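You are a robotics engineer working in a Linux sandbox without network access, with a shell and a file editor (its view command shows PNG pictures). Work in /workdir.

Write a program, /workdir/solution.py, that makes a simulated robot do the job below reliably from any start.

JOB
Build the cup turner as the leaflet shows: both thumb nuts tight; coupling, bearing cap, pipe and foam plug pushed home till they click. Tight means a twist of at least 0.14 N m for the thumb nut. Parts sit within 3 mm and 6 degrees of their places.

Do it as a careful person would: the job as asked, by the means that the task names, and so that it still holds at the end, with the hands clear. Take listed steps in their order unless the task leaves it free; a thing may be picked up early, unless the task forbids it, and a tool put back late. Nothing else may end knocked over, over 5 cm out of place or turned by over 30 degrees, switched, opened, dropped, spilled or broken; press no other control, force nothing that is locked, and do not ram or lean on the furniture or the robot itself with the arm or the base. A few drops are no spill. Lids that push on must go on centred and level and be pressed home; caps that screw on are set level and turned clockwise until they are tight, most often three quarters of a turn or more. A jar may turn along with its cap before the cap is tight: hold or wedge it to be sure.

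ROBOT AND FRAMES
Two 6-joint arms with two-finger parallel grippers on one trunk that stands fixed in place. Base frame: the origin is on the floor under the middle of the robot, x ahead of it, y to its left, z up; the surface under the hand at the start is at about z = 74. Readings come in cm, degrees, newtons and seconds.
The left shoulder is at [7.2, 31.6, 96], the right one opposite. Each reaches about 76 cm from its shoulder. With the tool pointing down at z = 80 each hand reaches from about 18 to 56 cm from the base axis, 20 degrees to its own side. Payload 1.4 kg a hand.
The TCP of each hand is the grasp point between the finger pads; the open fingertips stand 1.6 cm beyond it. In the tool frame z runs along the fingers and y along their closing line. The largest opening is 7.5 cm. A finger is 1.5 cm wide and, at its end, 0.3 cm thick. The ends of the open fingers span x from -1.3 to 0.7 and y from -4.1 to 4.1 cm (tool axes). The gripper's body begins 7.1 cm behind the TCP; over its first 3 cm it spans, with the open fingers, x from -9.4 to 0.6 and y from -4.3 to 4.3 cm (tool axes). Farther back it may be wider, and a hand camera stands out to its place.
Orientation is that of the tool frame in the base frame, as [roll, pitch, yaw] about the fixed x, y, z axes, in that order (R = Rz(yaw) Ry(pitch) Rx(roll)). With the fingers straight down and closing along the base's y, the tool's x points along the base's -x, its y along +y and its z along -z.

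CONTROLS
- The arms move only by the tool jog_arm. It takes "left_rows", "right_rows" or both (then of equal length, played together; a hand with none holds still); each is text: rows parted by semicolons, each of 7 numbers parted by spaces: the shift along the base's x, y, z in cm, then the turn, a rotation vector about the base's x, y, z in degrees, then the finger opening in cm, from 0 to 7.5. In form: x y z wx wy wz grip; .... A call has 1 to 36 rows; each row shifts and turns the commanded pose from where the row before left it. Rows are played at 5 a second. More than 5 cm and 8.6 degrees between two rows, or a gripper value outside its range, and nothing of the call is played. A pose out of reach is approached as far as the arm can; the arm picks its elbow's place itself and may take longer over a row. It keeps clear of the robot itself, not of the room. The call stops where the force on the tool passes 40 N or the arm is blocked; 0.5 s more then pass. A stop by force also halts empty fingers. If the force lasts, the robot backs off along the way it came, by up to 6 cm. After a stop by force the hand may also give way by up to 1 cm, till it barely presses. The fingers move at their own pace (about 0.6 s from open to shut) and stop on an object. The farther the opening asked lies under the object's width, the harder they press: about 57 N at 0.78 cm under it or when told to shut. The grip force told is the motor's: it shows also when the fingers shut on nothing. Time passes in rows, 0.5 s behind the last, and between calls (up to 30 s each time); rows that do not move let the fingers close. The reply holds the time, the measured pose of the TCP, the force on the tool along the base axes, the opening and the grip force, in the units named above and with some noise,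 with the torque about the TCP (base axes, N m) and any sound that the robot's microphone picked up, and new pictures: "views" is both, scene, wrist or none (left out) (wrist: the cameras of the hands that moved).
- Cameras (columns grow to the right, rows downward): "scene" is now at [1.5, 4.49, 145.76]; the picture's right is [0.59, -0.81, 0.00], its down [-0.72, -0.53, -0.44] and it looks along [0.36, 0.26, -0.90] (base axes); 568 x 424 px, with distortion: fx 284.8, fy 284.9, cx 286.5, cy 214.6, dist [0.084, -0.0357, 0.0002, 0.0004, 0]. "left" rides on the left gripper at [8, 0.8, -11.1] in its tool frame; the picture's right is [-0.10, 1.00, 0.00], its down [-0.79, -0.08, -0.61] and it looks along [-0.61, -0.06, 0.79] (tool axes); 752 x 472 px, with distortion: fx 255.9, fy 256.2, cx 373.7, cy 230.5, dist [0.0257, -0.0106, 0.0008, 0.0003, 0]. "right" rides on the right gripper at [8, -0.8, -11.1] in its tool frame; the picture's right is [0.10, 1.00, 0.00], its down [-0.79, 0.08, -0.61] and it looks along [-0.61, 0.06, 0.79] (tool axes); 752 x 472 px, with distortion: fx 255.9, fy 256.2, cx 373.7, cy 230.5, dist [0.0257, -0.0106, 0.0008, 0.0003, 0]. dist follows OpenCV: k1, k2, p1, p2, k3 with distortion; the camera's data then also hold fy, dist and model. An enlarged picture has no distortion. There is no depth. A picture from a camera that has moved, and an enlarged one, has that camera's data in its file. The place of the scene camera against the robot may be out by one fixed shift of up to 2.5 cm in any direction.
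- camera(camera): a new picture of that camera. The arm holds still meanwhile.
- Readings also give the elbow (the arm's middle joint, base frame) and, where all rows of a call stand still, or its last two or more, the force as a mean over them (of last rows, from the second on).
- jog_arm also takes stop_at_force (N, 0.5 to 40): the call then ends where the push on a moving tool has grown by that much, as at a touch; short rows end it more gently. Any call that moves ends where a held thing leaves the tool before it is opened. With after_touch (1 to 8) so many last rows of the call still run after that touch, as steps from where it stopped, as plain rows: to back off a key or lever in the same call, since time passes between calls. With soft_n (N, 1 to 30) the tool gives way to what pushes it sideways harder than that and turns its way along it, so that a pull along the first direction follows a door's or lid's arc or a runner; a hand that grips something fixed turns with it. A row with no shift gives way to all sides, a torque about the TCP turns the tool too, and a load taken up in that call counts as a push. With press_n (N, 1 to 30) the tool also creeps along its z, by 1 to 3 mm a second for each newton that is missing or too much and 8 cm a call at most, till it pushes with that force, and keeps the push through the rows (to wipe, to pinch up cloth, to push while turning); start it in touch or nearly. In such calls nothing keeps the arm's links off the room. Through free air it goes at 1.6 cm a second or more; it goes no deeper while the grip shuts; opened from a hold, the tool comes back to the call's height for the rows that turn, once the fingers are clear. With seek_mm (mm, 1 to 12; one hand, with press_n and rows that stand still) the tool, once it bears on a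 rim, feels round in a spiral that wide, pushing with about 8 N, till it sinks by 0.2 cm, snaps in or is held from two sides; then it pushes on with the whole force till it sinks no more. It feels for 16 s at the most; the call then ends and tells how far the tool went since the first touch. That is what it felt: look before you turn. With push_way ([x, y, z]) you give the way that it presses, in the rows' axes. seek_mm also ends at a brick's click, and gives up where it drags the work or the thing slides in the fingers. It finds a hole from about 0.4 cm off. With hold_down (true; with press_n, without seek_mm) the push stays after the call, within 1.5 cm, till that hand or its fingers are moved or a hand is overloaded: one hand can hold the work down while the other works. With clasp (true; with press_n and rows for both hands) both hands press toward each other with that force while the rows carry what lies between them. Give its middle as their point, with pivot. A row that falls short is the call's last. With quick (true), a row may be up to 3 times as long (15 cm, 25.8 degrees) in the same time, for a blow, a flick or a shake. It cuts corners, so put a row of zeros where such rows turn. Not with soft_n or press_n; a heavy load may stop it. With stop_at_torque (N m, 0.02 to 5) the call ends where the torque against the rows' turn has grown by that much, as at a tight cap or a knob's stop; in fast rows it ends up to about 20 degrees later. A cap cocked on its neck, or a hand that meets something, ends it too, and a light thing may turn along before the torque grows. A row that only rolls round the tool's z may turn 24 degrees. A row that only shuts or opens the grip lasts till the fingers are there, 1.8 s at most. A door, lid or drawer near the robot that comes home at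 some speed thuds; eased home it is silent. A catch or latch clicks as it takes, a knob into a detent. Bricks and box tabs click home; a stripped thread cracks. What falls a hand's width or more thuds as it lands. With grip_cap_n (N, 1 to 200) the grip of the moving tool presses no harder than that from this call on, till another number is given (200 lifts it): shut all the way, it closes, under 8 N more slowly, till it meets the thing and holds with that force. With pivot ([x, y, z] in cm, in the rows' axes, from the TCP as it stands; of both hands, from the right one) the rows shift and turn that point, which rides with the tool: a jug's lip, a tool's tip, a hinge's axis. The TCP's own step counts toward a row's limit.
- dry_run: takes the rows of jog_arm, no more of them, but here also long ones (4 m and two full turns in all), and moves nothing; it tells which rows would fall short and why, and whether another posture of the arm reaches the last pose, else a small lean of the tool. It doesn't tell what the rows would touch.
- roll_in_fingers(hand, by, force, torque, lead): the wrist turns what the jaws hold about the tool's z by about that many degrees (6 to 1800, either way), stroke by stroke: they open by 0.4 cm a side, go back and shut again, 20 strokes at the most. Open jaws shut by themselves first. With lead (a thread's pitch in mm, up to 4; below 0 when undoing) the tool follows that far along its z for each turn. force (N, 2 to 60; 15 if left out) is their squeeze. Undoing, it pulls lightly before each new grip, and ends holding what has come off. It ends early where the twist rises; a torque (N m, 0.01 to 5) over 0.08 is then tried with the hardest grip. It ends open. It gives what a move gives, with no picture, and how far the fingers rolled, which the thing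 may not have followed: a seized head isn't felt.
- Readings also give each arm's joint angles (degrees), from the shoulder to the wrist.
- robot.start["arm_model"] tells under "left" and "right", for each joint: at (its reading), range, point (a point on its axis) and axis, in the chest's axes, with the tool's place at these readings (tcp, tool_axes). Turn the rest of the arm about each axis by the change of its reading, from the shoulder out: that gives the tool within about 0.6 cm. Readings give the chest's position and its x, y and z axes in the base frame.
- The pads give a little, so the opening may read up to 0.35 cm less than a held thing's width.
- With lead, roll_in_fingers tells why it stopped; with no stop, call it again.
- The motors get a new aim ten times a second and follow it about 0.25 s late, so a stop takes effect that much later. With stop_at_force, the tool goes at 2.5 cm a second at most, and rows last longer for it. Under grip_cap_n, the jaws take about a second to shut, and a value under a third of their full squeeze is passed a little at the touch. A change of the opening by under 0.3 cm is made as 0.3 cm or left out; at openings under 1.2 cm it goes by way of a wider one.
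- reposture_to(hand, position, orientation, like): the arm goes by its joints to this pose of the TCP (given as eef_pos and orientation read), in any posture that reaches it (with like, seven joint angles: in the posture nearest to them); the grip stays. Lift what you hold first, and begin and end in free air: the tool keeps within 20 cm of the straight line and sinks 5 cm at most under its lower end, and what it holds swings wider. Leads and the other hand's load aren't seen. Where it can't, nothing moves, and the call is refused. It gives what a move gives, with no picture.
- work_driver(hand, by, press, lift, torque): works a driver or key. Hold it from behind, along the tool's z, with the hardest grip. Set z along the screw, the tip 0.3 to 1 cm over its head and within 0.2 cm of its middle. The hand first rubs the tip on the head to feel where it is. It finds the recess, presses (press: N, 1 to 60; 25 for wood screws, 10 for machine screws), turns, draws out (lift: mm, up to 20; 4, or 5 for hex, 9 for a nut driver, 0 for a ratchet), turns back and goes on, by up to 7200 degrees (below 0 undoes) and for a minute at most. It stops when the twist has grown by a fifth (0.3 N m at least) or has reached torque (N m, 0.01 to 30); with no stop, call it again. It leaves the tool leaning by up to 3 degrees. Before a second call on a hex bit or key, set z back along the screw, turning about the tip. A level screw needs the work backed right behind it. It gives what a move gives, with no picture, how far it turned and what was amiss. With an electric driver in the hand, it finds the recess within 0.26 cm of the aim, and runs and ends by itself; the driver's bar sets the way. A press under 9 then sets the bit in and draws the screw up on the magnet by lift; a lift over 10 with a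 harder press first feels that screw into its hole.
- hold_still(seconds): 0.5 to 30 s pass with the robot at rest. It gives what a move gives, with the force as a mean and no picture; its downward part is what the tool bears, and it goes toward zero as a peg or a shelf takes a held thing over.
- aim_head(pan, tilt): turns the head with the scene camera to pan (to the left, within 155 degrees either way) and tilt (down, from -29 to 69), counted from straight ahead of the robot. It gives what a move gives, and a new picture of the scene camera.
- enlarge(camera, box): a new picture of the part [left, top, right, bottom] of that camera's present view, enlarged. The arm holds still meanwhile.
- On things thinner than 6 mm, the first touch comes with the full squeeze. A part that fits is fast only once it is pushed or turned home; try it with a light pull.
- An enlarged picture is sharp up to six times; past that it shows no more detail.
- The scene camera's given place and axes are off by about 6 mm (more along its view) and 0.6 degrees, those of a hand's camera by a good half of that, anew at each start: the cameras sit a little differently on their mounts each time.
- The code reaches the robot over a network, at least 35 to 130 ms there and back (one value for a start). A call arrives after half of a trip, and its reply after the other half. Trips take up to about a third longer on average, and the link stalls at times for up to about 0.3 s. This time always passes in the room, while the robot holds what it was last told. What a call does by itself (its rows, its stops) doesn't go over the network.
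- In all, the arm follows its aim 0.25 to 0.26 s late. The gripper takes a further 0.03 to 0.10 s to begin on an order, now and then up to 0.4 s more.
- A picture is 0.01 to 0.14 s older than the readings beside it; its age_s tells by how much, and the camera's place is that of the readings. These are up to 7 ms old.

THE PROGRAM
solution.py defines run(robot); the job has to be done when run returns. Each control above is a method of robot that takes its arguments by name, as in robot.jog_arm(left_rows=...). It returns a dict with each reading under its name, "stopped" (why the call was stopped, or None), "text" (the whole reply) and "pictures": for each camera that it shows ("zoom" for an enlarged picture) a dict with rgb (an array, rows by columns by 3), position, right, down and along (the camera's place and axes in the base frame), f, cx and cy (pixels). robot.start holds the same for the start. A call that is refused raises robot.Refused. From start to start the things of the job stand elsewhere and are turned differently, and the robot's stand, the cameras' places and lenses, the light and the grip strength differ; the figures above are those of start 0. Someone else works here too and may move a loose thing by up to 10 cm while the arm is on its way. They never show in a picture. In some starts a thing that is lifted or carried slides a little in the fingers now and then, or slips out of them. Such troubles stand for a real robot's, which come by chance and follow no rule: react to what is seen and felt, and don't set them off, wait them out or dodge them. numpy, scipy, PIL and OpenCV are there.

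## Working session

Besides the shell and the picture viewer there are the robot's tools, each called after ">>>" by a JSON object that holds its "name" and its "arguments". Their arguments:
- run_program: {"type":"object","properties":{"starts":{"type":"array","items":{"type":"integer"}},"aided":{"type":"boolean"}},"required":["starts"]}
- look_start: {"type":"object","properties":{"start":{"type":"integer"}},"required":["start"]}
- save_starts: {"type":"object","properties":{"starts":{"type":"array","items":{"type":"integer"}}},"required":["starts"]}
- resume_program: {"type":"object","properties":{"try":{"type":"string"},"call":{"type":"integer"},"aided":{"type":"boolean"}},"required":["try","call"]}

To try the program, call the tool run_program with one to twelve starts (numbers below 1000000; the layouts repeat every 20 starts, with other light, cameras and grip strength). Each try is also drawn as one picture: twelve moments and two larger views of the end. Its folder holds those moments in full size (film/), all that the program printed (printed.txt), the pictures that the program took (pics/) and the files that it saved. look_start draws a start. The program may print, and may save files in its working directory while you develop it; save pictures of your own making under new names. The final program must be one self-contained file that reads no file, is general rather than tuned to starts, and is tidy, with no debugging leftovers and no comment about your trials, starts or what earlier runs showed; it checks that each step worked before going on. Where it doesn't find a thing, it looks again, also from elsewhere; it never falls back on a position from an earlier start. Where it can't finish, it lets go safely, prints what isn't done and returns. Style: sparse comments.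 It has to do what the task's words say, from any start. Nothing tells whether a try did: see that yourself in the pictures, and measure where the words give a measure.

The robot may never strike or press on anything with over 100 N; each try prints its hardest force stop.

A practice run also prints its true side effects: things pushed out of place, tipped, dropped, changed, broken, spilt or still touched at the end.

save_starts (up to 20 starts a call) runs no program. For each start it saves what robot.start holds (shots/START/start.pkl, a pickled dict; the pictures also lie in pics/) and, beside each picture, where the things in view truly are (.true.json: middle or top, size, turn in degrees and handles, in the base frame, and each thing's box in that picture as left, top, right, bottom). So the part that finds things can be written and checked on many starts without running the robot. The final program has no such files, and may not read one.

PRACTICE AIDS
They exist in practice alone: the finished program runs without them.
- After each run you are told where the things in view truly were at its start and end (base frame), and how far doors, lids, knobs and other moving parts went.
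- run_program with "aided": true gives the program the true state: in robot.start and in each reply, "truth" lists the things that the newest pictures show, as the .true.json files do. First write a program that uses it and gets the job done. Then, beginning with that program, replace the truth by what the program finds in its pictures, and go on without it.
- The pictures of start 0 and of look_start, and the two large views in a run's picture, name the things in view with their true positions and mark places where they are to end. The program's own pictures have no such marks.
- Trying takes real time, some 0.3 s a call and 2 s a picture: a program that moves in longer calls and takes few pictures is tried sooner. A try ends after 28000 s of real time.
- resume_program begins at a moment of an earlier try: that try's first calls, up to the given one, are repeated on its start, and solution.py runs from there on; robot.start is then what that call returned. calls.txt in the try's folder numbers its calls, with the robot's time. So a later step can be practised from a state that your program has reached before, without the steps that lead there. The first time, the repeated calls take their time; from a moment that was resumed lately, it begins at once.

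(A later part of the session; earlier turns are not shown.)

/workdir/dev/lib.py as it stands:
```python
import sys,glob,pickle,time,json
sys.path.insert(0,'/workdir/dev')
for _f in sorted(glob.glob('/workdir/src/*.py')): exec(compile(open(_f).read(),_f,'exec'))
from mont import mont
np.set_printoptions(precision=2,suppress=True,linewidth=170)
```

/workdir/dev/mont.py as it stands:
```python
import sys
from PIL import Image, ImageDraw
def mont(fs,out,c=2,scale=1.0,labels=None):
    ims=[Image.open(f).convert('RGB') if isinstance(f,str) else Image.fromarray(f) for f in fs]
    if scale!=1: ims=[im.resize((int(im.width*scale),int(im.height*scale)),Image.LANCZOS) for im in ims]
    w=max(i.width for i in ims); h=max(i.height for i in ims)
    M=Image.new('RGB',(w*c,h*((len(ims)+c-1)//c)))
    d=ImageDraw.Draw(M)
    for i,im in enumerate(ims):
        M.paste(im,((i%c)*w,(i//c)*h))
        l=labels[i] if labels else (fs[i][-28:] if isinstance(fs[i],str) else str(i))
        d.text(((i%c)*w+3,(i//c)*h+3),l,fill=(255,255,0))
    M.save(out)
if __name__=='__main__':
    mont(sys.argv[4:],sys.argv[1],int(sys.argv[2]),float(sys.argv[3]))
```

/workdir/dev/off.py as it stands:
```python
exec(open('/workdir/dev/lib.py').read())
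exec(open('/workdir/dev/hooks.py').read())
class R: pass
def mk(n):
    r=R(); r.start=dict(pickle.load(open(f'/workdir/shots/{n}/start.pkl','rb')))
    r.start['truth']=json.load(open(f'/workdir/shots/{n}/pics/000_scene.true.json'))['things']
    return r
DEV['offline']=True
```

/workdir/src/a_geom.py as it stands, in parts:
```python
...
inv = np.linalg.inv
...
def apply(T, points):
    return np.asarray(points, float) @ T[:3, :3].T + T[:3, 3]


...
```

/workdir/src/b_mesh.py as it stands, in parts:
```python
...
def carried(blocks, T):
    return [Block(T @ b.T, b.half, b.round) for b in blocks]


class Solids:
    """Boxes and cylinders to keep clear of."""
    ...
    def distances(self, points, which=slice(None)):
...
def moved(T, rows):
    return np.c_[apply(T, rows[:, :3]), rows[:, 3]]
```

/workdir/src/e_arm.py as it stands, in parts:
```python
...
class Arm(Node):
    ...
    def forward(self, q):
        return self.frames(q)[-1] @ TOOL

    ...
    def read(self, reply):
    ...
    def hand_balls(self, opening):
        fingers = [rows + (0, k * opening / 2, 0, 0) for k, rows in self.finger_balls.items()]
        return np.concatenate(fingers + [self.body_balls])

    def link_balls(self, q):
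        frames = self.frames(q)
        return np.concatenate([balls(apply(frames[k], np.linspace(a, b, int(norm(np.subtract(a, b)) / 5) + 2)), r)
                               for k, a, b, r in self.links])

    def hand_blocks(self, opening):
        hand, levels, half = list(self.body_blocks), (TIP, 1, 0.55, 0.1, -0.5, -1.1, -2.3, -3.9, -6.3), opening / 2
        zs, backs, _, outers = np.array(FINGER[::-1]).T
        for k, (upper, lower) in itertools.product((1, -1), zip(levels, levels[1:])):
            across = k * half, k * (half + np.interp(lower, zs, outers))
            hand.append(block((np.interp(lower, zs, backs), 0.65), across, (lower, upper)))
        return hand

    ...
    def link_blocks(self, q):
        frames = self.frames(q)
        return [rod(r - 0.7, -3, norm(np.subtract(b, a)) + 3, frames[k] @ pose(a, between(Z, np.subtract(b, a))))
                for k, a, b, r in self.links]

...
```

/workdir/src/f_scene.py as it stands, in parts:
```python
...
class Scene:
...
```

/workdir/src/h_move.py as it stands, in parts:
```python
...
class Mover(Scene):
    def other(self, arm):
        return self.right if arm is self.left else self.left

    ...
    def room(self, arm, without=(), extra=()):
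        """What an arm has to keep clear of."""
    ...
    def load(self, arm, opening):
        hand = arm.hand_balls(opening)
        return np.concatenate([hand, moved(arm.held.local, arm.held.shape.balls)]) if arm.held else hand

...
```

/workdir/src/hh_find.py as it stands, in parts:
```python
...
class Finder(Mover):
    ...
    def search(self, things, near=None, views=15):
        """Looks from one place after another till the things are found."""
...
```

```bash
cd /workdir && cat > /tmp/f.py <<'EOF'
import pickle,glob,re,sys
for d in sorted(glob.glob('/workdir/runs/05[47]_*')+glob.glob('/workdir/runs/056_*')):
    t=open(d+'/log.txt').read(); m=re.search(r'\[(\d+) \d+s\] gripped foam',t)
    if not m: continue
    L=pickle.load(open(d+'/log.pkl','rb')); first=int(re.search(r'\[(\d+)',t)[1]) if '056' in d else 0
    i=int(m[1])-1-first
    side='left' if 'left_rows' in L[i][1] else 'right'
    print(d[-11:],side[0],*[f"| {r[side+'_gripper_width']:.2f} g{r[side+'_grasp_force']:.0f} {r[side+'_ft_force']} {(r['stopped'] or '')[-22:]}" for _,k,r in L[i-2:i+1]], L[i-1][1][side+'_rows'][-7:])
EOF
python /tmp/f.py | cut -c1-200; grep -v "^\[.*pic" runs/057_start40/log.txt | grep -B3 -A3 "out of reach" | cut -c1-210 | head -30
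```

```text
054_start24 l | 7.50 g0 [-0.1, 0.0, -1.0]  | 4.21 g4 [0.7, 0.0, 1.1] s now the measured one | 4.29 g2 [-0.9, 0.7, 0.7]   4.4000
056_start38 l | 7.50 g0 [0.5, -0.6, 0.7]  | 4.24 g3 [-0.4, -0.1, 0.6] s now the measured one | 4.24 g4 [-0.5, -0.8, -0.4]   4.4000
057_start40 l | 7.50 g0 [0.4, 0.0, -0.1]  | 4.45 g2 [-0.6, 0.0, 0.5]  | 4.45 g2 [0.4, 0.8, 0.7]   4.4000
057_start42 r | 7.46 g0 [-1.2, -1.9, -0.1]  | 4.42 g2 [0.1, -0.1, 0.1] s now the measured one | 4.42 g3 [-0.1, -0.4, 0.2]   4.4000
057_start45 l | 7.49 g0 [0.3, 0.1, -0.5]  | 4.43 g2 [0.4, 0.6, 0.7]  | 4.43 g2 [-0.2, -0.1, 0.0]   4.4000
057_start48 l | 7.49 g0 [-1.8, 1.2, 0.4]  | 4.35 g2 [-0.3, 0.1, 0.9]  | 4.35 g3 [-0.6, -0.1, 0.1]   4.4000
057_start51 r | 7.50 g0 [0.7, 0.3, -1.1]  | 4.44 g2 [-0.2, -0.5, -0.5] s now the measured one | 4.44 g2 [0.2, -0.3, 0.8]   4.4000
057_start53 l | 7.49 g0 [-2.1, 1.6, -0.8]  | 4.32 g4 [-1.4, 2.0, -0.7] s now the measured one | 4.26 g3 [-0.2, -1.1, -0.6]   4.4000
057_start54 l | 7.48 g0 [-1.5, -0.4, 0.0]  | 4.42 g2 [-1.0, -0.1, -0.1]  | 4.46 g4 [-1.1, 0.3, 1.1]   4.4000
057_start55 l | 7.47 g0 [2.2, -1.7, 0.0]  | 4.44 g3 [0.3, -1.9, 0.2]  | 4.44 g3 [1.1, -1.4, -0.6]   4.4000
057_start56 r | 7.48 g0 [1.2, 1.2, -0.3]  | 4.40 g2 [-0.4, 0.4, -0.4] s now the measured one | 4.40 g3 [0.3, -0.6, 0.8]   4.4000
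057_start57 l | 7.49 g0 [0.5, -0.7, 0.4]  | 4.43 g3 [-0.7, 0.0, 0.7]  | 4.43 g3 [0.0, 0.3, -0.2] s now the measured one  4.4000
057_start59 l | 7.51 g0 [1.5, -3.3, -0.6]  | 4.44 g2 [-0.6, 1.5, 1.2]  | 4.44 g3 [-0.2, 0.8, 0.2]   4.4000
057_start66 l | 7.52 g0 [1.2, -2.7, -0.4]  | 4.44 g2 [0.4, -1.3, 0.6]  | 4.44 g3 [1.0, -0.3, -0.2]   4.4000
[162 434s]       refit 0.10 0.27 454 0.00
[162 434s]       refit 1.30 0.27 445 0.00
[162 434s]       refit 4 0.55 344 0.00
[162 434s] TROUBLE a pose is out of reach
[164 444s] ways drip tray target (0 0) ()
[164 444s] nudge drip tray left [-0. -7.  0.] [ 0.15  0.71 -0.69] 2.87
[166 448s]       again True (B1 bar)
--
[552 1370s] hold [-0.16  0.01 -0.04  0.01 -0.08 -0.09] 0.00
[554 1378s]       refit 0.25 0.69 56 0.11
[556 1380s]       refit 0.10 0.62 191 0.16
[557 1381s]     jog_arm left hand out of reach, approached as far as the arm can: row 2 (row 2: joint 4, 6 at its end (1 is at the shoulder); short by 0.5 cm and 1.0 degrees)
[558 1382s]     jog_arm left hand out of reach, approached as far as the arm can: row 1 (row 1: joint 4, 6 at its end (1 is at the shoulder); short by 0.8 cm and 2.0 degrees)
[559 1383s]     jog_arm left hand out of reach, approached as far as the arm can: row 1 (row 1: joint 4, 6 at its end (1 is at the shoulder); short by 0.6 cm and 1.0 degrees)
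[560 1384s]     jog_arm left hand out of reach, approached as far as the arm can: row 1 (row 1: joint 4, 6 at its end (1 is at the shoulder); short by 0.4 cm and 1.0 degrees)
[561 1384s]     jog_arm left hand out of reach, approached as far as the arm can: row 1 (row 1: joint 4, 6 at its end (1 is at the shoulder); short by 0.5 cm and 2.0 degrees)
[562 1385s] gripped bearing cap 1.20 1.04 [-0.02  0.19 -0.06  2.03 -0.5  -1.15]
[565 1396s] ways bearing cap target (1 0) ((1.78 left False))
[567 1404s]       refit 0.25 0.61 40 0.02
```

```bash
cd /workdir && cat src/hh_find.py
```

```text
# ---------------------------------------------------------------- finding things

# Range of hue, and the saturation from which it counts
HUES = {'wood': (28, 90, 0.22), 'brown': (26, 64, 0.3), 'gold': (26, 100, 0.22), 'red': (-12, 29, 0.45),
        'pink': (-58, -14, 0.14), 'green': (115, 165, 0.35), 'blue': (-178, -120, 0.4)}
PLAN = np.stack(np.meshgrid(np.arange(8, 80, 0.25), np.arange(-56, 96, 0.25), indexing='ij'), -1)
Find = namedtuple('Find', 'merit likeness support T state')


def paint(pic, colour):
    """How much each pixel looks like that colour; what is grey can only be told by its sharp edges."""
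    light = pic.light - pic.node.cast
    a, b, value = light[..., 0] - light[..., 1], light[..., 1] - light[..., 2], light.mean(2)
    saturation = np.hypot(a, b)
    if colour in HUES:
        low, high, least = HUES[colour]
        off = np.abs(wrap(np.arctan2(b, a) / RAD - (low + high) / 2)) - (high - low) / 2
        return np.clip(0.5 - off / 10, 0, 1) * np.clip(2 * saturation / least - 1.3, 0, 1)
    if colour == 'print':
        bright = cv2.dilate(value, np.ones((9, 9), np.uint8))
        ink = np.minimum((bright - value) / 0.25, 1) * (bright > np.percentile(value, 65))
        return np.minimum(2 * cv2.blur(ink, (9, 9)), 1)
    if colour == 'dark':
        return np.clip(np.percentile(value, 75) - value, 0, 0.9) / 0.7
    plain = cv2.erode(np.clip(2.5 - saturation / 0.14, 0, 1), np.ones((3, 3), np.uint8))
    return np.clip(np.abs(value - cv2.GaussianBlur(value, (0, 0), 1.5)) / 0.04 - 0.3, 0, 1) * plain


def outline(pic, item):
    corners = apply(inv(pic.node.T) @ item.node.T @ item.offset, item.mesh.corners)
    corners = corners[corners[:, 2] > 0.5]
    return cv2.convexHull(np.clip(pic.pixels(corners), -9999, 9999).round().astype(np.int32)) if len(corners) else None


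def contrast_scores(colour, free, pixels, reach):
    """Mean of the colour map within an outline, less that just around it, for every shift of up to reach."""
    pixels = np.clip(pixels, -200, 950)
    rim = int(np.ptp(pixels, axis=0).max() / 14) + 2
    low = np.floor(pixels.min(0)).astype(int) - rim - 1
    size = np.ceil(pixels.max(0)).astype(int) + rim + 2 - low
    inner = np.zeros(size[::-1], np.float32)
    cv2.fillConvexPoly(inner, cv2.convexHull(np.round(pixels - low).astype(np.int32)), 1)
    outer = cv2.dilate(inner, np.ones((2 * rim + 1,) * 2, np.uint8)) - inner
    colour, free = (cv2.warpAffine(m, np.c_[np.eye(2), reach - low], tuple((size + 2 * reach).tolist()))
                    for m in (colour, free))
    inside, around = (cv2.matchTemplate(colour * free, m, cv2.TM_CCORR)
                      / np.maximum(cv2.matchTemplate(free, m, cv2.TM_CCORR), 0.4 * m.sum()) for m in (inner, outer))
    return inside - around


class Finder(Mover):
    def top_of(self, support):
        return support.T[2, 3] + (0 if support is self.table else support.shape.top)

    def under(self, thing, point, margin):
        """What a thing at that point may lie on."""
        depths = {s: (s.shape.mesh.corners.max(0) - np.abs(apply(inv(s.T), point)))[:2].min()
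                  for s in self.supports() if thing.name in SEATS}
        found = [support for support, depth in depths.items() if depth > -margin]
        return found + ([self.table] if max(depths.values(), default=-9) < margin else [])

    def free_pixels(self, thing, pic):
        """The pixels that nothing else accounts for."""
        free = np.ones(pic.rgb.shape[:2], np.float32)
        for item in self.items():
            hull = outline(pic, item)
            if item.node is not thing and hull is not None:
                if thing.name not in SEATS or item.node not in self.supports():
                    cv2.fillConvexPoly(free, hull, 0)
                    cv2.polylines(free, [hull], True, 0, 3)
                elif thing.shape.colour == 'grey':
                    for x, y in Track(pic, item, [], 2).pixels.round().astype(int).tolist():
                        cv2.circle(free, (x, y), 4, 0, -1)
        return free

    def anchors(self, thing, pic, near=None):
        """Points where the thing may be, the likeliest first."""
        size, level = thing.shape.blob, self.table.T[2, 3] + thing.shape.level
        step = max(1, int(size / 2))
        plan = PLAN[::step, ::step]
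        local = apply(inv(pic.node.T), np.dstack([plan, np.full(plan.shape[:2], level)]))
        pixels = pic.pixels(local).astype(np.float32)
        pixels[norm(local[..., :2], axis=2) > 1.8 * local[..., 2]] = -9
        free, colour, base = self.free_pixels(thing, pic), paint(pic, thing.shape.colour), self.things['base']
        hull = outline(pic, base.item) if base.known and thing is not base else None
        if hull is not None and thing.shape.colour in ('wood', 'brown', 'gold'):
            colour *= cv2.fillConvexPoly(np.ones_like(colour), hull, 0.3)
        free, colour = (cv2.remap(m, pixels, None, cv2.INTER_LINEAR) for m in (free, colour * free))
        sigma = 4 * size / step
        narrow, wide = (cv2.GaussianBlur(colour, (0, 0), s) / np.maximum(cv2.GaussianBlur(free, (0, 0), s), 0.6)
                        for s in (0.5 * sigma, 1.5 * sigma))
        blob = (narrow - wide) * (3 if thing.shape.colour == 'grey' else 1)
        tops = (blob >= cv2.dilate(blob, np.ones((2 * int(sigma) + 1,) * 2, np.uint8))) & (blob > 0.08)
        tops &= self.in_bounds(thing, plan)
        if near is not None:
            blob *= 0.3 + 0.7 * np.exp(-(norm(plan - near[:2], axis=2) / 16) ** 2)
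        return [np.r_[plan[tops][k], level] for k in np.argsort(-blob[tops])[:4] if blob[tops][k] > 0.3 * blob[tops].max()]

    def in_bounds(self, thing, points):
        low, high = self.span() if thing.name in SEATS else (-50, 85)
        front = self.front() - 6 if thing.name in SEATS else 12
        return (points[..., 1] > low) & (points[..., 1] < high) & (points[..., 0] > front) & (points[..., 0] < 78)

    def guesses(self, thing, pic, point, lies):
        """Poses near a point at which the thing's edges and colour show, the best few."""
        shape = thing.shape
        scale = pic.f[0] / apply(inv(pic.node.T), point)[2]
        shrink = max(1.0, shape.mesh.radius * scale / 26)
        maps, reach = pic.edge_maps(shrink), int((0.7 * shape.blob + 0.5) * scale / shrink) + 2
        colour, free = (cv2.resize(m, maps[0].shape[::-1], interpolation=cv2.INTER_AREA)
                        for m in (paint(pic, shape.colour), self.free_pixels(thing, pic)))
        maps, floors = [m * (0.3 + 0.7 * free) for m in maps], [s.item for s in self.supports() if shape.sunk]
        pixel, found, kept = pic.project(point), [], []
        for support in self.under(thing, pic.on_level(pixel, self.table.T[2, 3] + 2.5), 2.5):
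            top = self.top_of(support)
            for lie in lies:
                mark = apply(lie, shape.painted.mean(0))
                T = shifted(lie, pic.on_level(pixel, top + mark[2]) - mark)
                track = Track(pic, Item(shape.mesh, Node(local=T)), floors, 4 * shrink)
                if track.count < 8:
                    continue
                scores = shift_scores(maps, (track.pixels + 0.5) / shrink - 0.5, track.layers(), reach)
                if shape.colour != 'grey':
                    corners = (pic.project(apply(T, shape.painted)) + 0.5) / shrink - 0.5
                    scores += 0.3 * contrast_scores(colour, free, corners, reach)
                score, shift = peak(scores)
                T = shifted(lie, pic.on_level(pixel + shift * shrink, top + mark[2]) - mark)
                if support in self.under(thing, T[:3, 3], 0.8):
                    found.append((score, support, T))
        found.sort(key=lambda f: -f[0])
        for score, support, T in found:
            if len(kept) < 7 and score > 0.6 * found[0][0] and not any(
                    s is support and norm((U - T)[:3, 3]) < 0.4 * shape.blob and shape.apart(T, U) < 25 for s, U in kept):
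                kept.append((support, T))
        return kept

    def trials(self, thing, pic, guesses, teller=None):
        """Fits the thing to the picture from each guess, and lists the outcomes by merit; the belief stays as it is."""
        shape, belief, loose = thing.shape, self.belief, 0.3 + 0.05 * thing.shape.mesh.radius
        colour, free = paint(pic, shape.colour), self.free_pixels(thing, pic)
        before, was, finds = belief.state(), (thing.parent, thing.known), []
        for support, T in guesses:
            aslant = shape.slant(T) > 7
            sigma = (loose, loose, 0.5, 12, 12, 8) if aslant else (loose, loose, 0.08, 1, 1, 5)
            self.deposit(thing, support, T, sigma, teller or pic.node)
            reach = np.clip(0.12 * shape.mesh.radius * pic.f[0] / norm((T - pic.node.T)[:3, 3]), 5, 14)
            odds, count = agreement(belief.fit(pic, [thing.item], self.items(), reach))
            if aslant:
                sight = thing.T[:3, 3] - pic.node.T[:3, 3]
                T = shifted(thing.T, sight * (self.top_of(support) - thing.corners()[:, 2].min()) / sight[2])
                belief.restore(before)
                self.deposit(thing, support, T, (loose, loose, 0.15, 7, 7, 7), pic.node)
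                odds, count = agreement(belief.fit(pic, [thing.item], self.items(), reach))
            whole = Track(pic, thing.item, [s.item for s in self.supports() if shape.sunk], clip=False).count
            if count > max(14, 0.4 * whole):
                contrast = contrast_scores(colour, free, pic.project(apply(thing.T, shape.painted)), 0)[0, 0]
                odds -= 0.07 * aslant
                likeness = odds + (0.3 if shape.colour in ('grey', 'print') else 0.5 * contrast)
                finds.append(Find((odds - 0.3) * count, likeness, support, thing.T, belief.state()))
            belief.restore(before)
        thing.parent, thing.known = was
        return sorted(finds, key=lambda f: -f.merit)

    def adopt(self, thing, find):
        thing.parent, thing.known = find.support, True
        self.belief.restore(find.state)

    def zoom(self, camera, thing, point):
        return self.picture(camera, point + (1.1 * thing.shape.mesh.radius + 1) * CUBE * (1, 1, 0.3))

    def recognise(self, thing, camera, point):
        """Takes the thing to be where the camera shows it near the point, if it does."""
        shape, pic = thing.shape, self.zoom(camera, thing, point)
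        enough = 0.72 if thing.name in SEATS and shape.colour != 'grey' else 0.85
        finds = self.trials(thing, pic, self.guesses(thing, pic, point, shape.lies))
        if thing.name in SEATS and 0 < enough - max((f.likeness for f in finds), default=0) < 0.15:
            finds = self.trials(thing, pic, self.guesses(thing, pic, point, shape.leans))
        say('   ', thing.name, point[:2], [(f.merit, f.likeness) for f in finds[:3]])
        best = next((f for f in finds if f.likeness > enough), None)
        if best:
            self.adopt(thing, best)
            thing.doubtful = thing.name in SEATS or shape.colour == 'dark' and best.likeness < 1.1
        return best

    def find_in_holder(self, thing, camera, wide):
        kit, boards = HOLDERS[thing.name], self.boards()
        frames = [(board, board.kit[1]) for board in boards if board.kit and board.kit[0] is kit]
        frames = frames or [(board, flip) for board in boards if not board.kit for flip in HALF_TURN]
        for board, flip in frames:
            T, middle = board.T @ flip @ pose(kit[thing.name]), thing.shape.mesh.middle
            if thing.known or not self.in_view(camera, apply(T, middle), thing.shape.mesh.radius, 0.8):
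                continue
            if board.kit or any(f.likeness > 0.6 for f in self.trials(thing, wide, [(board, T)], board)):
                turned = T @ pose(middle) @ HALF_TURN[1] @ pose(-middle)
                finds = self.trials(thing, self.zoom(camera, thing, T[:3, 3]), [(board, T), (board, turned)], board)
                say('   ', thing.name, 'holder', T[:2, 3], [(f.merit, f.likeness) for f in finds[:3]])
                best = max(finds, key=lambda f: f.likeness + 0.08 * f.T[:3, 0] @ T[:3, 0], default=None)
                if best and best.likeness > (0.76 if board.kit else 0.85):
                    self.adopt(thing, best)
                    board.kit, board.doubtful = (kit, flip), False

    def scan(self, camera, things, near=None, anywhere=True, spurned=()):
        """Seeks the things in the camera's present view."""
        wide = self.picture(camera)
        self.register(wide)
        for thing in things:
            if thing.name in HOLDERS and not thing.known:
                self.find_in_holder(thing, camera, wide)
            if not thing.known and (anywhere or thing.name not in HOLDERS):
                for point in self.anchors(thing, wide, near):
                    fresh = all(shape is not thing.shape or norm((point - p)[:2]) > 2 for shape, p in spurned)
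                    if fresh and self.recognise(thing, camera, point):
                        break

    def look_at(self, target, distance, slope, axis=Z, sights=(), point=None):
        """Brings a hand camera to see a thing or a point, along the axis if it can, and not along earlier sights."""
        point = target.middle() if point is None else point
        turns = (about(2, np.arange(-180, 180, 20))[:, None] @ about(1, 180 - np.arange(-15, 46, 15))).reshape(-1, 4, 4)
        options = []
        for arm, far, off in itertools.product(self.arms, (1, 1.25, 1.6), (22, 33, 43)):
            ray = far * distance * (rot(-off * Y) @ Z)
            poses = shifted(turns, point - turns[:, :3, :3] @ (arm.camera.local[:3, 3] + ray))
            sight, ease, q = unit(turns[:, :3, :3] @ ray), arm.ease(poses), arm.readings_for(poses)
            cost = ((angle(sight, -Z) - slope) / 12) ** 2 + 6 * far + 12 / np.maximum(ease, 1)
            cost += norm(q - arm.q, axis=1) / 150 - 4 * np.abs(unit(sight * (1, 1, 0)) @ axis)
            for earlier in sights:
                cost += 6 * np.maximum(1 - angle(sight, earlier) / 60, 0)
            options += [(cost[k], arm, q[k], sight[k]) for k in np.flatnonzero(ease > 4) if not arm.held]
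        rooms = {arm: self.room(arm, (self.other(arm),) * (not self.other(arm).held)) for arm in self.arms}
        screens = [thing.item for thing in self.known() if thing is not target] + [self.plate]
        screens += [item for arm in self.arms if arm.held for item in self.arm_items(arm)]
        for _, arm, q, sight in sorted(options, key=lambda option: option[0]):
            eye = arm.forward(arm.true(q)) @ arm.camera.local
            covered = hidden(eye, screens, apply(inv(eye), point + 0.8 * (CUBE + Z))).mean() > 0.3
            if not covered and self.clearance(arm, rooms[arm], q, arm.hand_balls(WIDEST)) > 2.3:
                self.park(self.other(arm))
                self.travel(arm, q, WIDEST)
                return arm.side, sight
        raise Trouble('no camera can get a view')

    def rivals(self, thing, pic, point, earlier):
        """The ways in which the thing may lie, each with its merit over all pictures so far."""
        shape, rivals = thing.shape, []
        for merit, find in earlier:
            lie = pose((0, 0, find.T[2, 3] - self.top_of(find.support)), find.T[:3, :3])
            rivals += [(merit + f.merit, f) for f in self.trials(thing, pic, self.guesses(thing, pic, point, [lie]))[:1]]
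        if not earlier:
            lies = [shape.lies, shape.leans] if thing.name in SEATS else [shape.lies]
            for find in self.trials(thing, pic, [g for ways in lies for g in self.guesses(thing, pic, point, ways)]):
                if find.likeness > 0.65 and all(shape.apart(find.T, f.T) > 12 for _, f in rivals):
                    rivals.append((find.merit, find))
        return sorted(rivals, key=lambda rival: -rival[0])[:4]

    def inspect(self, thing):
        """Settles from close by how a loose thing lies; forgets it if it is not there."""
        shape, point = thing.shape, apply(thing.T, thing.shape.painted.mean(0))
        axis = thing.T[:3, 0 if thing.name in HOLDERS else 2] * (1, 1, 0)
        sights, rivals, best = [], [], None
        thing.doubtful = False
        while len(sights) < 2:
            thing.known = True
            camera, sight = self.look_at(thing, 21 + shape.mesh.radius, 45, axis, sights)
            sights.append(sight)
            thing.known = False
            wide = self.picture(camera)
            self.register(wide)
            near = [p for p in self.anchors(thing, wide, point) if norm(np.cross(p - point, sight)) < 2.5]
            aim = near[0] if near and shape.colour != 'grey' else point
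            pic = self.zoom(camera, thing, aim)
            spy('inspect', self, thing, pic, aim)
            rivals = self.rivals(thing, pic, aim, rivals)
            say('    inspect', thing.name, sight, [(m, f.likeness, nm(f.support), int(angle(f.T[:3, 2], Z)), int(shape.slant(f.T))) for m, f in rivals])
            if rivals:
                merit, best = rivals[0]
                if best.likeness > 0.9 and all(m < 0.7 * merit for m, _ in rivals[1:]):
                    break
        if rivals and best.likeness > 0.76:
            self.adopt(thing, best)

    def outlooks(self, near):
        """Brings one camera after another to a new view of the work, and names it."""
        sights = {}
        for _ in range(3):
            low, high = self.span()
            middle = np.array([38, (low + high - 3) / 2, 76])
            spots = [board.T[:3, 3] for board in self.boards()] if len(self.boards()) > 1 else []
            spots += [middle + (dx, dy, 0) for dx in (-8, 10) for dy in (30, -30, 0)]
            for k, spot in enumerate([near] * (near is not None) + [None] + spots):
                if spot is None:
                    for arm in self.arms:
                        self.park(arm)
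                    self.aim_head(middle)
                    yield 'scene'
                    continue
                try:
                    camera, sight = self.look_at(None, 36, 22 + 12 * len(sights.setdefault(k, [])), Z, sights[k], spot)
                except Trouble:
                    continue
                sights[k].append(sight)
                yield camera

    def confirm(self, thing):
        """Whether a thing that was found from afar is really there."""
        if thing.known and thing.doubtful:
            try:
                self.inspect(thing)
            except Trouble:
                thing.known = True
        return thing.known

    def search(self, things, near=None, views=15):
        """Looks from one place after another till the things are found."""
        spurned = []
        for count, camera in enumerate(itertools.islice(self.outlooks(near), views)):
            say('outlook', count, camera, [nm(t) for t in things if not t.known])
            self.scan(camera, things, near, near is not None or count > 3, spurned)
            for thing in things:
                if thing.known and not self.confirm(thing) and count % 5 < 4:
                    spurned.append((thing.shape, thing.T[:3, 3]))
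            if all(thing.known for thing in things):
                break

    def survey(self):
        """Finds the base, the boards and what stands on them, and takes note of the small parts that lie about."""
        things = list(self.things.values())
        self.scan('scene', things[:1])
        self.search([thing for thing in things if thing.name in HOLDERS or thing.name not in SEATS])
        for camera in itertools.islice(self.outlooks(None), 3):
            self.scan(camera, things)
            if all(thing.known for thing in things):
                break
```

```bash
cd /workdir && cat > /tmp/f.py <<'EOF'
exec(open('/workdir/dev/off.py').read())
def gaps(s):
    out=[]
    for a in s.arms:
        o=s.other(a); room=Solids(carried(o.hand_blocks(o.opening), o.forward(o.q)) + o.link_blocks(o.q))
        H=np.concatenate([moved(a.forward(a.q),a.hand_balls(a.opening)),a.link_balls(a.q)])
        d=room.distances(H[:,:3])-H[:,3]; i,j=np.unravel_index(d.argmin(),d.shape)
        out.append((round(float(d.min()),1),int(i)-len(d),int(j)-len(H),apply(inv(a.forward(a.q)),H[j,:3]).round(1)))
    return out
for run,calls in (('057_start56',(372,379,380,381,386,394)),):
    L = pickle.load(open(f'/workdir/runs/{run}/log.pkl', 'rb')); r=R(); r.start = pickle.load(open(f'/workdir/runs/{run}/start.pkl', 'rb')); s=Scene(r); s.other=lambda a: s.left if a is s.right else s.right
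    for c in calls:
        rep=L[c-1][2]
        if 'left_eef_pos' not in rep: continue
        for a in s.arms: a.read(rep)
        print(c, s.left.q.round(), s.right.q.round(), gaps(s))
EOF
python /tmp/f.py; python dev/mont.py /tmp/m.jpg 2 0.9 runs/057_start56/v075.jpg runs/057_start56/v074.jpg
```

```text
379 [ 13. -14. 136.  34.  78. -22.] [ 55.  53.  62.  31.  85. -35.] [(0.6, -2, -287, array([-9.2, -4.1, -5. ])), (-0.1, -5, -23, array([ -4.4,   0. , -14. ]))]
380 [ 13. -14. 136.  33.  78. -22.] [ 55.  55.  57.  33.  86. -34.] [(0.1, -2, -112, array([-9.2, -3.1, -6.6])), (-0.4, -13, -109, array([-9.2, -0.6, -9. ]))]
381 [ 12. -14. 136.  34.  78. -21.] [ 55.  55.  57.  33.  85. -34.] [(-0.5, -24, -433, array([-5.5,  0.7, -3.9])), (-1.2, -14, -96, array([-9.2,  4.4, -7.8]))]
386 [ 12. -13. 136.  34.  77. -20.] [ 55.  56.  56.  33.  86. -34.] [(-0.7, -24, -435, array([-5.9,  1. , -4. ])), (-1.3, -13, -97, array([-9.2,  4.4, -9. ]))]
394 [  9. -14. 136.  33.  78. -21.] [ 54.  57.  57.  40.  90. -34.] [(2.0, -1, -115, array([-9.2, -4.4, -6.6])), (1.2, -6, -97, array([-9.2,  4.4, -9. ]))]
```

```bash
cd /workdir; ls; wc -l src/*.py; cat src/l_push.py
```

```text
dev
pics
runs
shots
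solution.py
src
start0
   103 src/a_geom.py
   164 src/b_mesh.py
   192 src/c_parts.py
   329 src/d_vision.py
   199 src/e_arm.py
   224 src/f_scene.py
   137 src/h_move.py
   333 src/hh_find.py
   119 src/i_plan.py
   486 src/j_hand.py
   106 src/k_nut.py
   198 src/l_push.py
   206 src/m_job.py
  2796 total


# ---------------------------------------------------------------- push fits

# A hand at the pose T that pushes along way, at a point given in the tool's frame
Push = namedtuple('Push', 'arm T point way')


class Pusher(Screwer):
    def stance(self, arm, room, node, point, way, turns, opening):
        """The cost and pose of fingertips that push that way at a point; all is in the node's frame."""
        tips = np.clip(5 * way @ turns[:, :3, :3], -1, 1) * (0.4, 0.25 * (not opening), 0) + TIP * Z
        local = shifted(turns, point - np.einsum('kij,kj->ki', turns[:, :3, :3], tips))
        poses, ahead = node.T @ local, node.T[:3, :3] @ way
        q = arm.readings_for(poses)
        lead = arm.give(q, apply(node.T, point), 25 * ahead)
        ease = np.minimum(arm.ease(poses), arm.ease(poses @ BACK_OFF))
        ease = np.minimum(ease, np.nan_to_num(np.minimum(q + lead - LOW, HIGH - q - lead).min(1)))
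        cost = np.where(ease > 3, np.abs(np.nan_to_num(lead)).max(1) / 2 + 25 / np.maximum(ease, 1), np.inf)
        hand = arm.hand_balls(opening)
        for k in np.argsort(cost)[:np.isfinite(cost).sum()]:
            if TRUNK.clearance(moved(arm.forward(q[k] + lead[k]), hand)) > 0 and all(
                    self.clearance(arm, room, arm.readings_for(T), hand[hand[:, 2] < top]) > 0.5
                    for T, top in ((poses[k], -1), (shifted(poses[k], -2.5 * ahead), 2), (poses[k] @ BACK_OFF, 2))):
                return cost[k], local[k]
        return np.inf, None

    def touch(self, arms, node, point, way, turns, opening):
        """Sets the fingertips of one of the arms before a point of node, ready to push."""
        stances = {arm: self.stance(arm, self.room(arm, arms), node, point, way, turns, opening) for arm in arms}
        arm = min(arms, key=lambda a: stances[a][0])
        (cost, local), ahead = stances[arm], node.T[:3, :3] @ way
        if cost == np.inf:
            raise Trouble(f'no hand can push on the {node.name}')
        say('touch', arm.side, cost, (node.T @ local)[:3, 2], (node.T @ local)[:3, 0])
        if len(arms) > 1:
            self.park(self.other(arm))
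        self.travel(arm, shifted(node.T @ local, -2.5 * ahead), max(opening, 1))
        self.register(self.picture(arm.side))
        arm.order, arm.exit = opening, -3 * ahead
        self.shake(arm, arm.line(shifted(node.T @ local, -0.6 * ahead), 0.6), 5)
        return Push(arm, node.T @ local, apply(inv(local), point), ahead)

    def hold_base(self, arm):
        turns = np.array([a @ b for a in about(1, np.arange(130, 231, 5)) for b in HALF_TURN])
        with contextlib.suppress(Trouble):
            return self.touch([arm], self.things['base'], (11, 0, 2.1), -Z, turns, WIDEST)
        return self.touch([arm], self.things['base'], (13.8, 0, 2.1), -Z, turns, WIDEST)

    def on_axis(self, arm, thing, x):
        """Shut fingers before an end face."""
        turns = np.array([a @ b @ c for a in about(2, np.arange(-45, 46, 15) + 180 * (x > 0))
                          for b in about(1, np.arange(90, 151, 10)) for c in about(2, np.arange(0, 360, 45))])
        return self.touch([arm], thing, (x, 0, 0), -np.sign(x) * X, turns, 0)

    def on_top(self, cap, aside):
        """Shut fingers whose ends lie flat across the middle of the cap, so that it cannot roll."""
        turns = np.array([a @ turn(180 * Y) @ b for a in about(0, np.arange(-28, 29, 4)) for b in HALF_TURN])
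        return self.touch(self.arms, cap, (aside, 0, 0.7), -Z, turns, 0)

    def bear(self, loads):
        """Has each hand push with its force; tells why that was stopped, if it was."""
        paths = {}
        for push, force in loads:
            q = push.arm.readings_for(push.T)
            if np.isnan(q).any():
                raise Trouble('a pose is out of reach')
            paths[push.arm] = q + push.arm.give(q, apply(push.T, push.point), force * push.way) + tremor(1, 4)
        return self.jog(paths)

    def press(self, push, thing, most, brace=None):
        """Pushes ever harder, while the other hand keeps pace, till the part clicks or that force is reached."""
        arm, way, seat = push.arm, push.way, SEATS[thing.name]

        def bear(force, depth):
            loads = [(push._replace(T=shifted(push.T, depth * way)), force)]
            if brace:
                loads.append((brace, min(2 * force, 5 + 0.9 * force) if brace.way[2] < -0.7 else max(force - 1, 0)))
            return self.bear(loads)

        force, gone, stops = 0, 0, 0
        stopped = bear(0, 0.15)
        while not self.clicked() and force < most and stops < 4:
            miss = apply(arm.T, push.point) - apply(push.T, push.point)
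            say('press', force, miss @ way, miss - (miss @ way) * way, arm.force, brace and (brace.arm.force, gap(brace.T, brace.arm.T)))
            force, gone = force + 2 * (miss @ way - gone < 0.3), miss @ way
            if gone > seat.proud + seat.within + 0.8 + 0.05 * force or norm(miss - gone * way) > 1.5:
                break
            stopped = bear(force, gone + 0.12)
            if stopped:
                force, stops = 0.4 * force, stops + 1
        for share in (0.6, 0.25, 0):
            stopped = stopped or bear(share * force, gone - 0.04 * (1 - share) * force)
        say('pressed', force, gone, stopped, self.clicked())

    def brace(self, arm):
        """Sets the other hand so that the work stays put under this arm's push along the pipe."""
        if arm is self.right:
            return self.on_axis(self.left, self.things['motor'], -1.7)
        return self.hold_base(self.right)

    def press_held(self, arm, thing, opening):
        """Pushes the pipe home, or the coupling so far onto the shaft that it stays there."""
        seat, half_way = SEATS[thing.name], thing.name == 'coupling'
        if not self.clicked():
            brace, tilt = self.brace(arm), turn(-LEAN * half_way * self.seat(thing)[0][:3, 1])
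            tip = apply(thing.T, seat.tip)
            T = pose(tip) @ tilt @ pose(-tip) @ arm.T
            push = Push(arm, T, thing.local[:3, 3], tilt[:3, :3] @ self.seat(thing)[1])
            self.press(push, thing, seat.force + self.whim, brace)
        self.leave(self.other(arm))
        if half_way and not self.clicked():
            self.belief.loosen(self.things['motor upright'], self.things['motor upright'].play())
            self.refit(thing, self.picture(arm.side, apply(thing.T, seat.tip) + 5 * CUBE, 0))
            say('stays', self.short(thing), self.lean(), gap(self.seat(thing)[0], thing.T)[:3])
        if not self.clicked() and not (half_way and self.short(thing) < 0.95):
            raise Trouble(f'the {thing.name} does not go on')
        self.release(arm, thing, opening, 0.55 * (not self.clicked()))

    def squeeze_home(self, coupling):
        """Squeezes the motor and the coupling between the fingers of one hand."""
        upright, width = self.things['motor upright'], 6.35 + max(self.short(coupling), 0.3)
        holds = grips((width / 2 - 1.2, 0, 7.5), X, min(width, 7), (0,))
        options = [(Station(arm, holds, upright.T[None], 2 * Z, self.room(arm, (coupling, self.other(arm))),
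                            (0.3,), spare=-1).cheapest()[2], arm) for arm in self.arms]
        grip, arm = min(options, key=lambda option: option[0].cost)
        if grip.T is None:
            raise Trouble('no hand can span the motor and the coupling')

        def at(height, back):
            return upright.T @ pose((2.55 - back - grip.T[0, 3], 0, 0)) @ grip.T @ pose(-height * Z)

        self.park(self.other(arm))
        self.travel(arm, at(7, 0.6), WIDEST)
        self.expect(coupling, self.picture(arm.side))
        arm.exit = -7 * arm.T[:3, 2]
        self.slide(arm, at(4.8, 0.6))
        self.close_look(arm.side, apply(upright.T, (2, 0, 7.5)), 4)
        self.settle(arm, at(3.5, 0.5), 0.15)
        self.settle(arm, at(3.4, 0), 0.1)
        self.feed(arm, at(0, 0), 0 * Z)
        say('spanned', arm.side, grip.cost, width, gap(at(0, 0), arm.T), arm.force)
        if norm(gap(at(0, 0), arm.T)[:3]) < 0.8:
            self.slide(arm, at(0, 0.55), 0.3)
            for force in (24, 36, 200):
                if not self.clicked():
                    self.fingers(arm, 0, grip_cap_n=force)
                    self.jog({arm: [arm.aim] * 3})
                    say('squeezed', force, arm.opening, arm.force, self.sounds)
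        self.fingers(arm, WIDEST, grip_cap_n=200)

    def press_cap(self, cap):
        """The cap looks alike on both sides but snaps on one only; on the other it lies flush and is turned over."""
        for aside in (0, 0.15, -0.15):
            push = self.on_top(cap, aside)
            self.press(push, cap, SEATS[cap.name].force)
            self.leave(push.arm)
            if self.clicked():
                return
            camera, _ = self.look_at(cap, 22, 70, cap.T[:3, 0])
            self.expect(cap, self.picture(camera))
            self.expect(cap, self.picture(camera, cap.corners()))
            say('cap stands', self.short(cap))
            if self.short(cap) < SEATS[cap.name].proud / 2:
                break
        cap.local, cap.twins = cap.local @ turn(180 * Y), HALF_TURN

    def straighten(self):
        """Sets the motor upright straight, as the pushes along the pipe may leave it leaning in its slot."""
        upright = self.things['motor upright']
        for _ in range(4):
            camera, _ = self.look_at(upright, 22, 50, upright.T[:3, 1], point=apply(upright.T, 12 * Z))
            for points in (None, upright.corners()):
                self.expect(upright, self.picture(camera, points, 4), 1)
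            lean = self.lean()
            say('lean', lean, gap(pose(SEATS[upright.name].at), upright.local), gap(pose(SEATS['pipe upright'].at), self.things['pipe upright'].local))
            if abs(lean) < 0.13:
                return
            arm, name, x = (self.left, 'motor', -1.7) if lean < 0 else (self.right, 'foam plug', 2.8)
            self.park(self.other(arm))
            push = self.on_axis(arm, self.things[name], x)
            self.feed(arm, shifted(push.T, abs(lean) * push.way), push.way)
            self.leave(arm)

    def press_loose(self, thing):
        """Pushes a part home that stands before its seat by itself."""
        if thing.name == 'coupling':
            self.squeeze_home(thing)
        elif thing.name == 'bearing cap':
            self.press_cap(thing)
        else:
            self.park(self.left)
            push = self.on_axis(self.right, thing, 2.8)
            self.press(push, thing, SEATS[thing.name].force + self.whim, self.brace(self.right))
        for arm in self.arms[::-1]:
            self.leave(arm)
        if not self.clicked():
            raise Trouble(f'the {thing.name} does not click')
```

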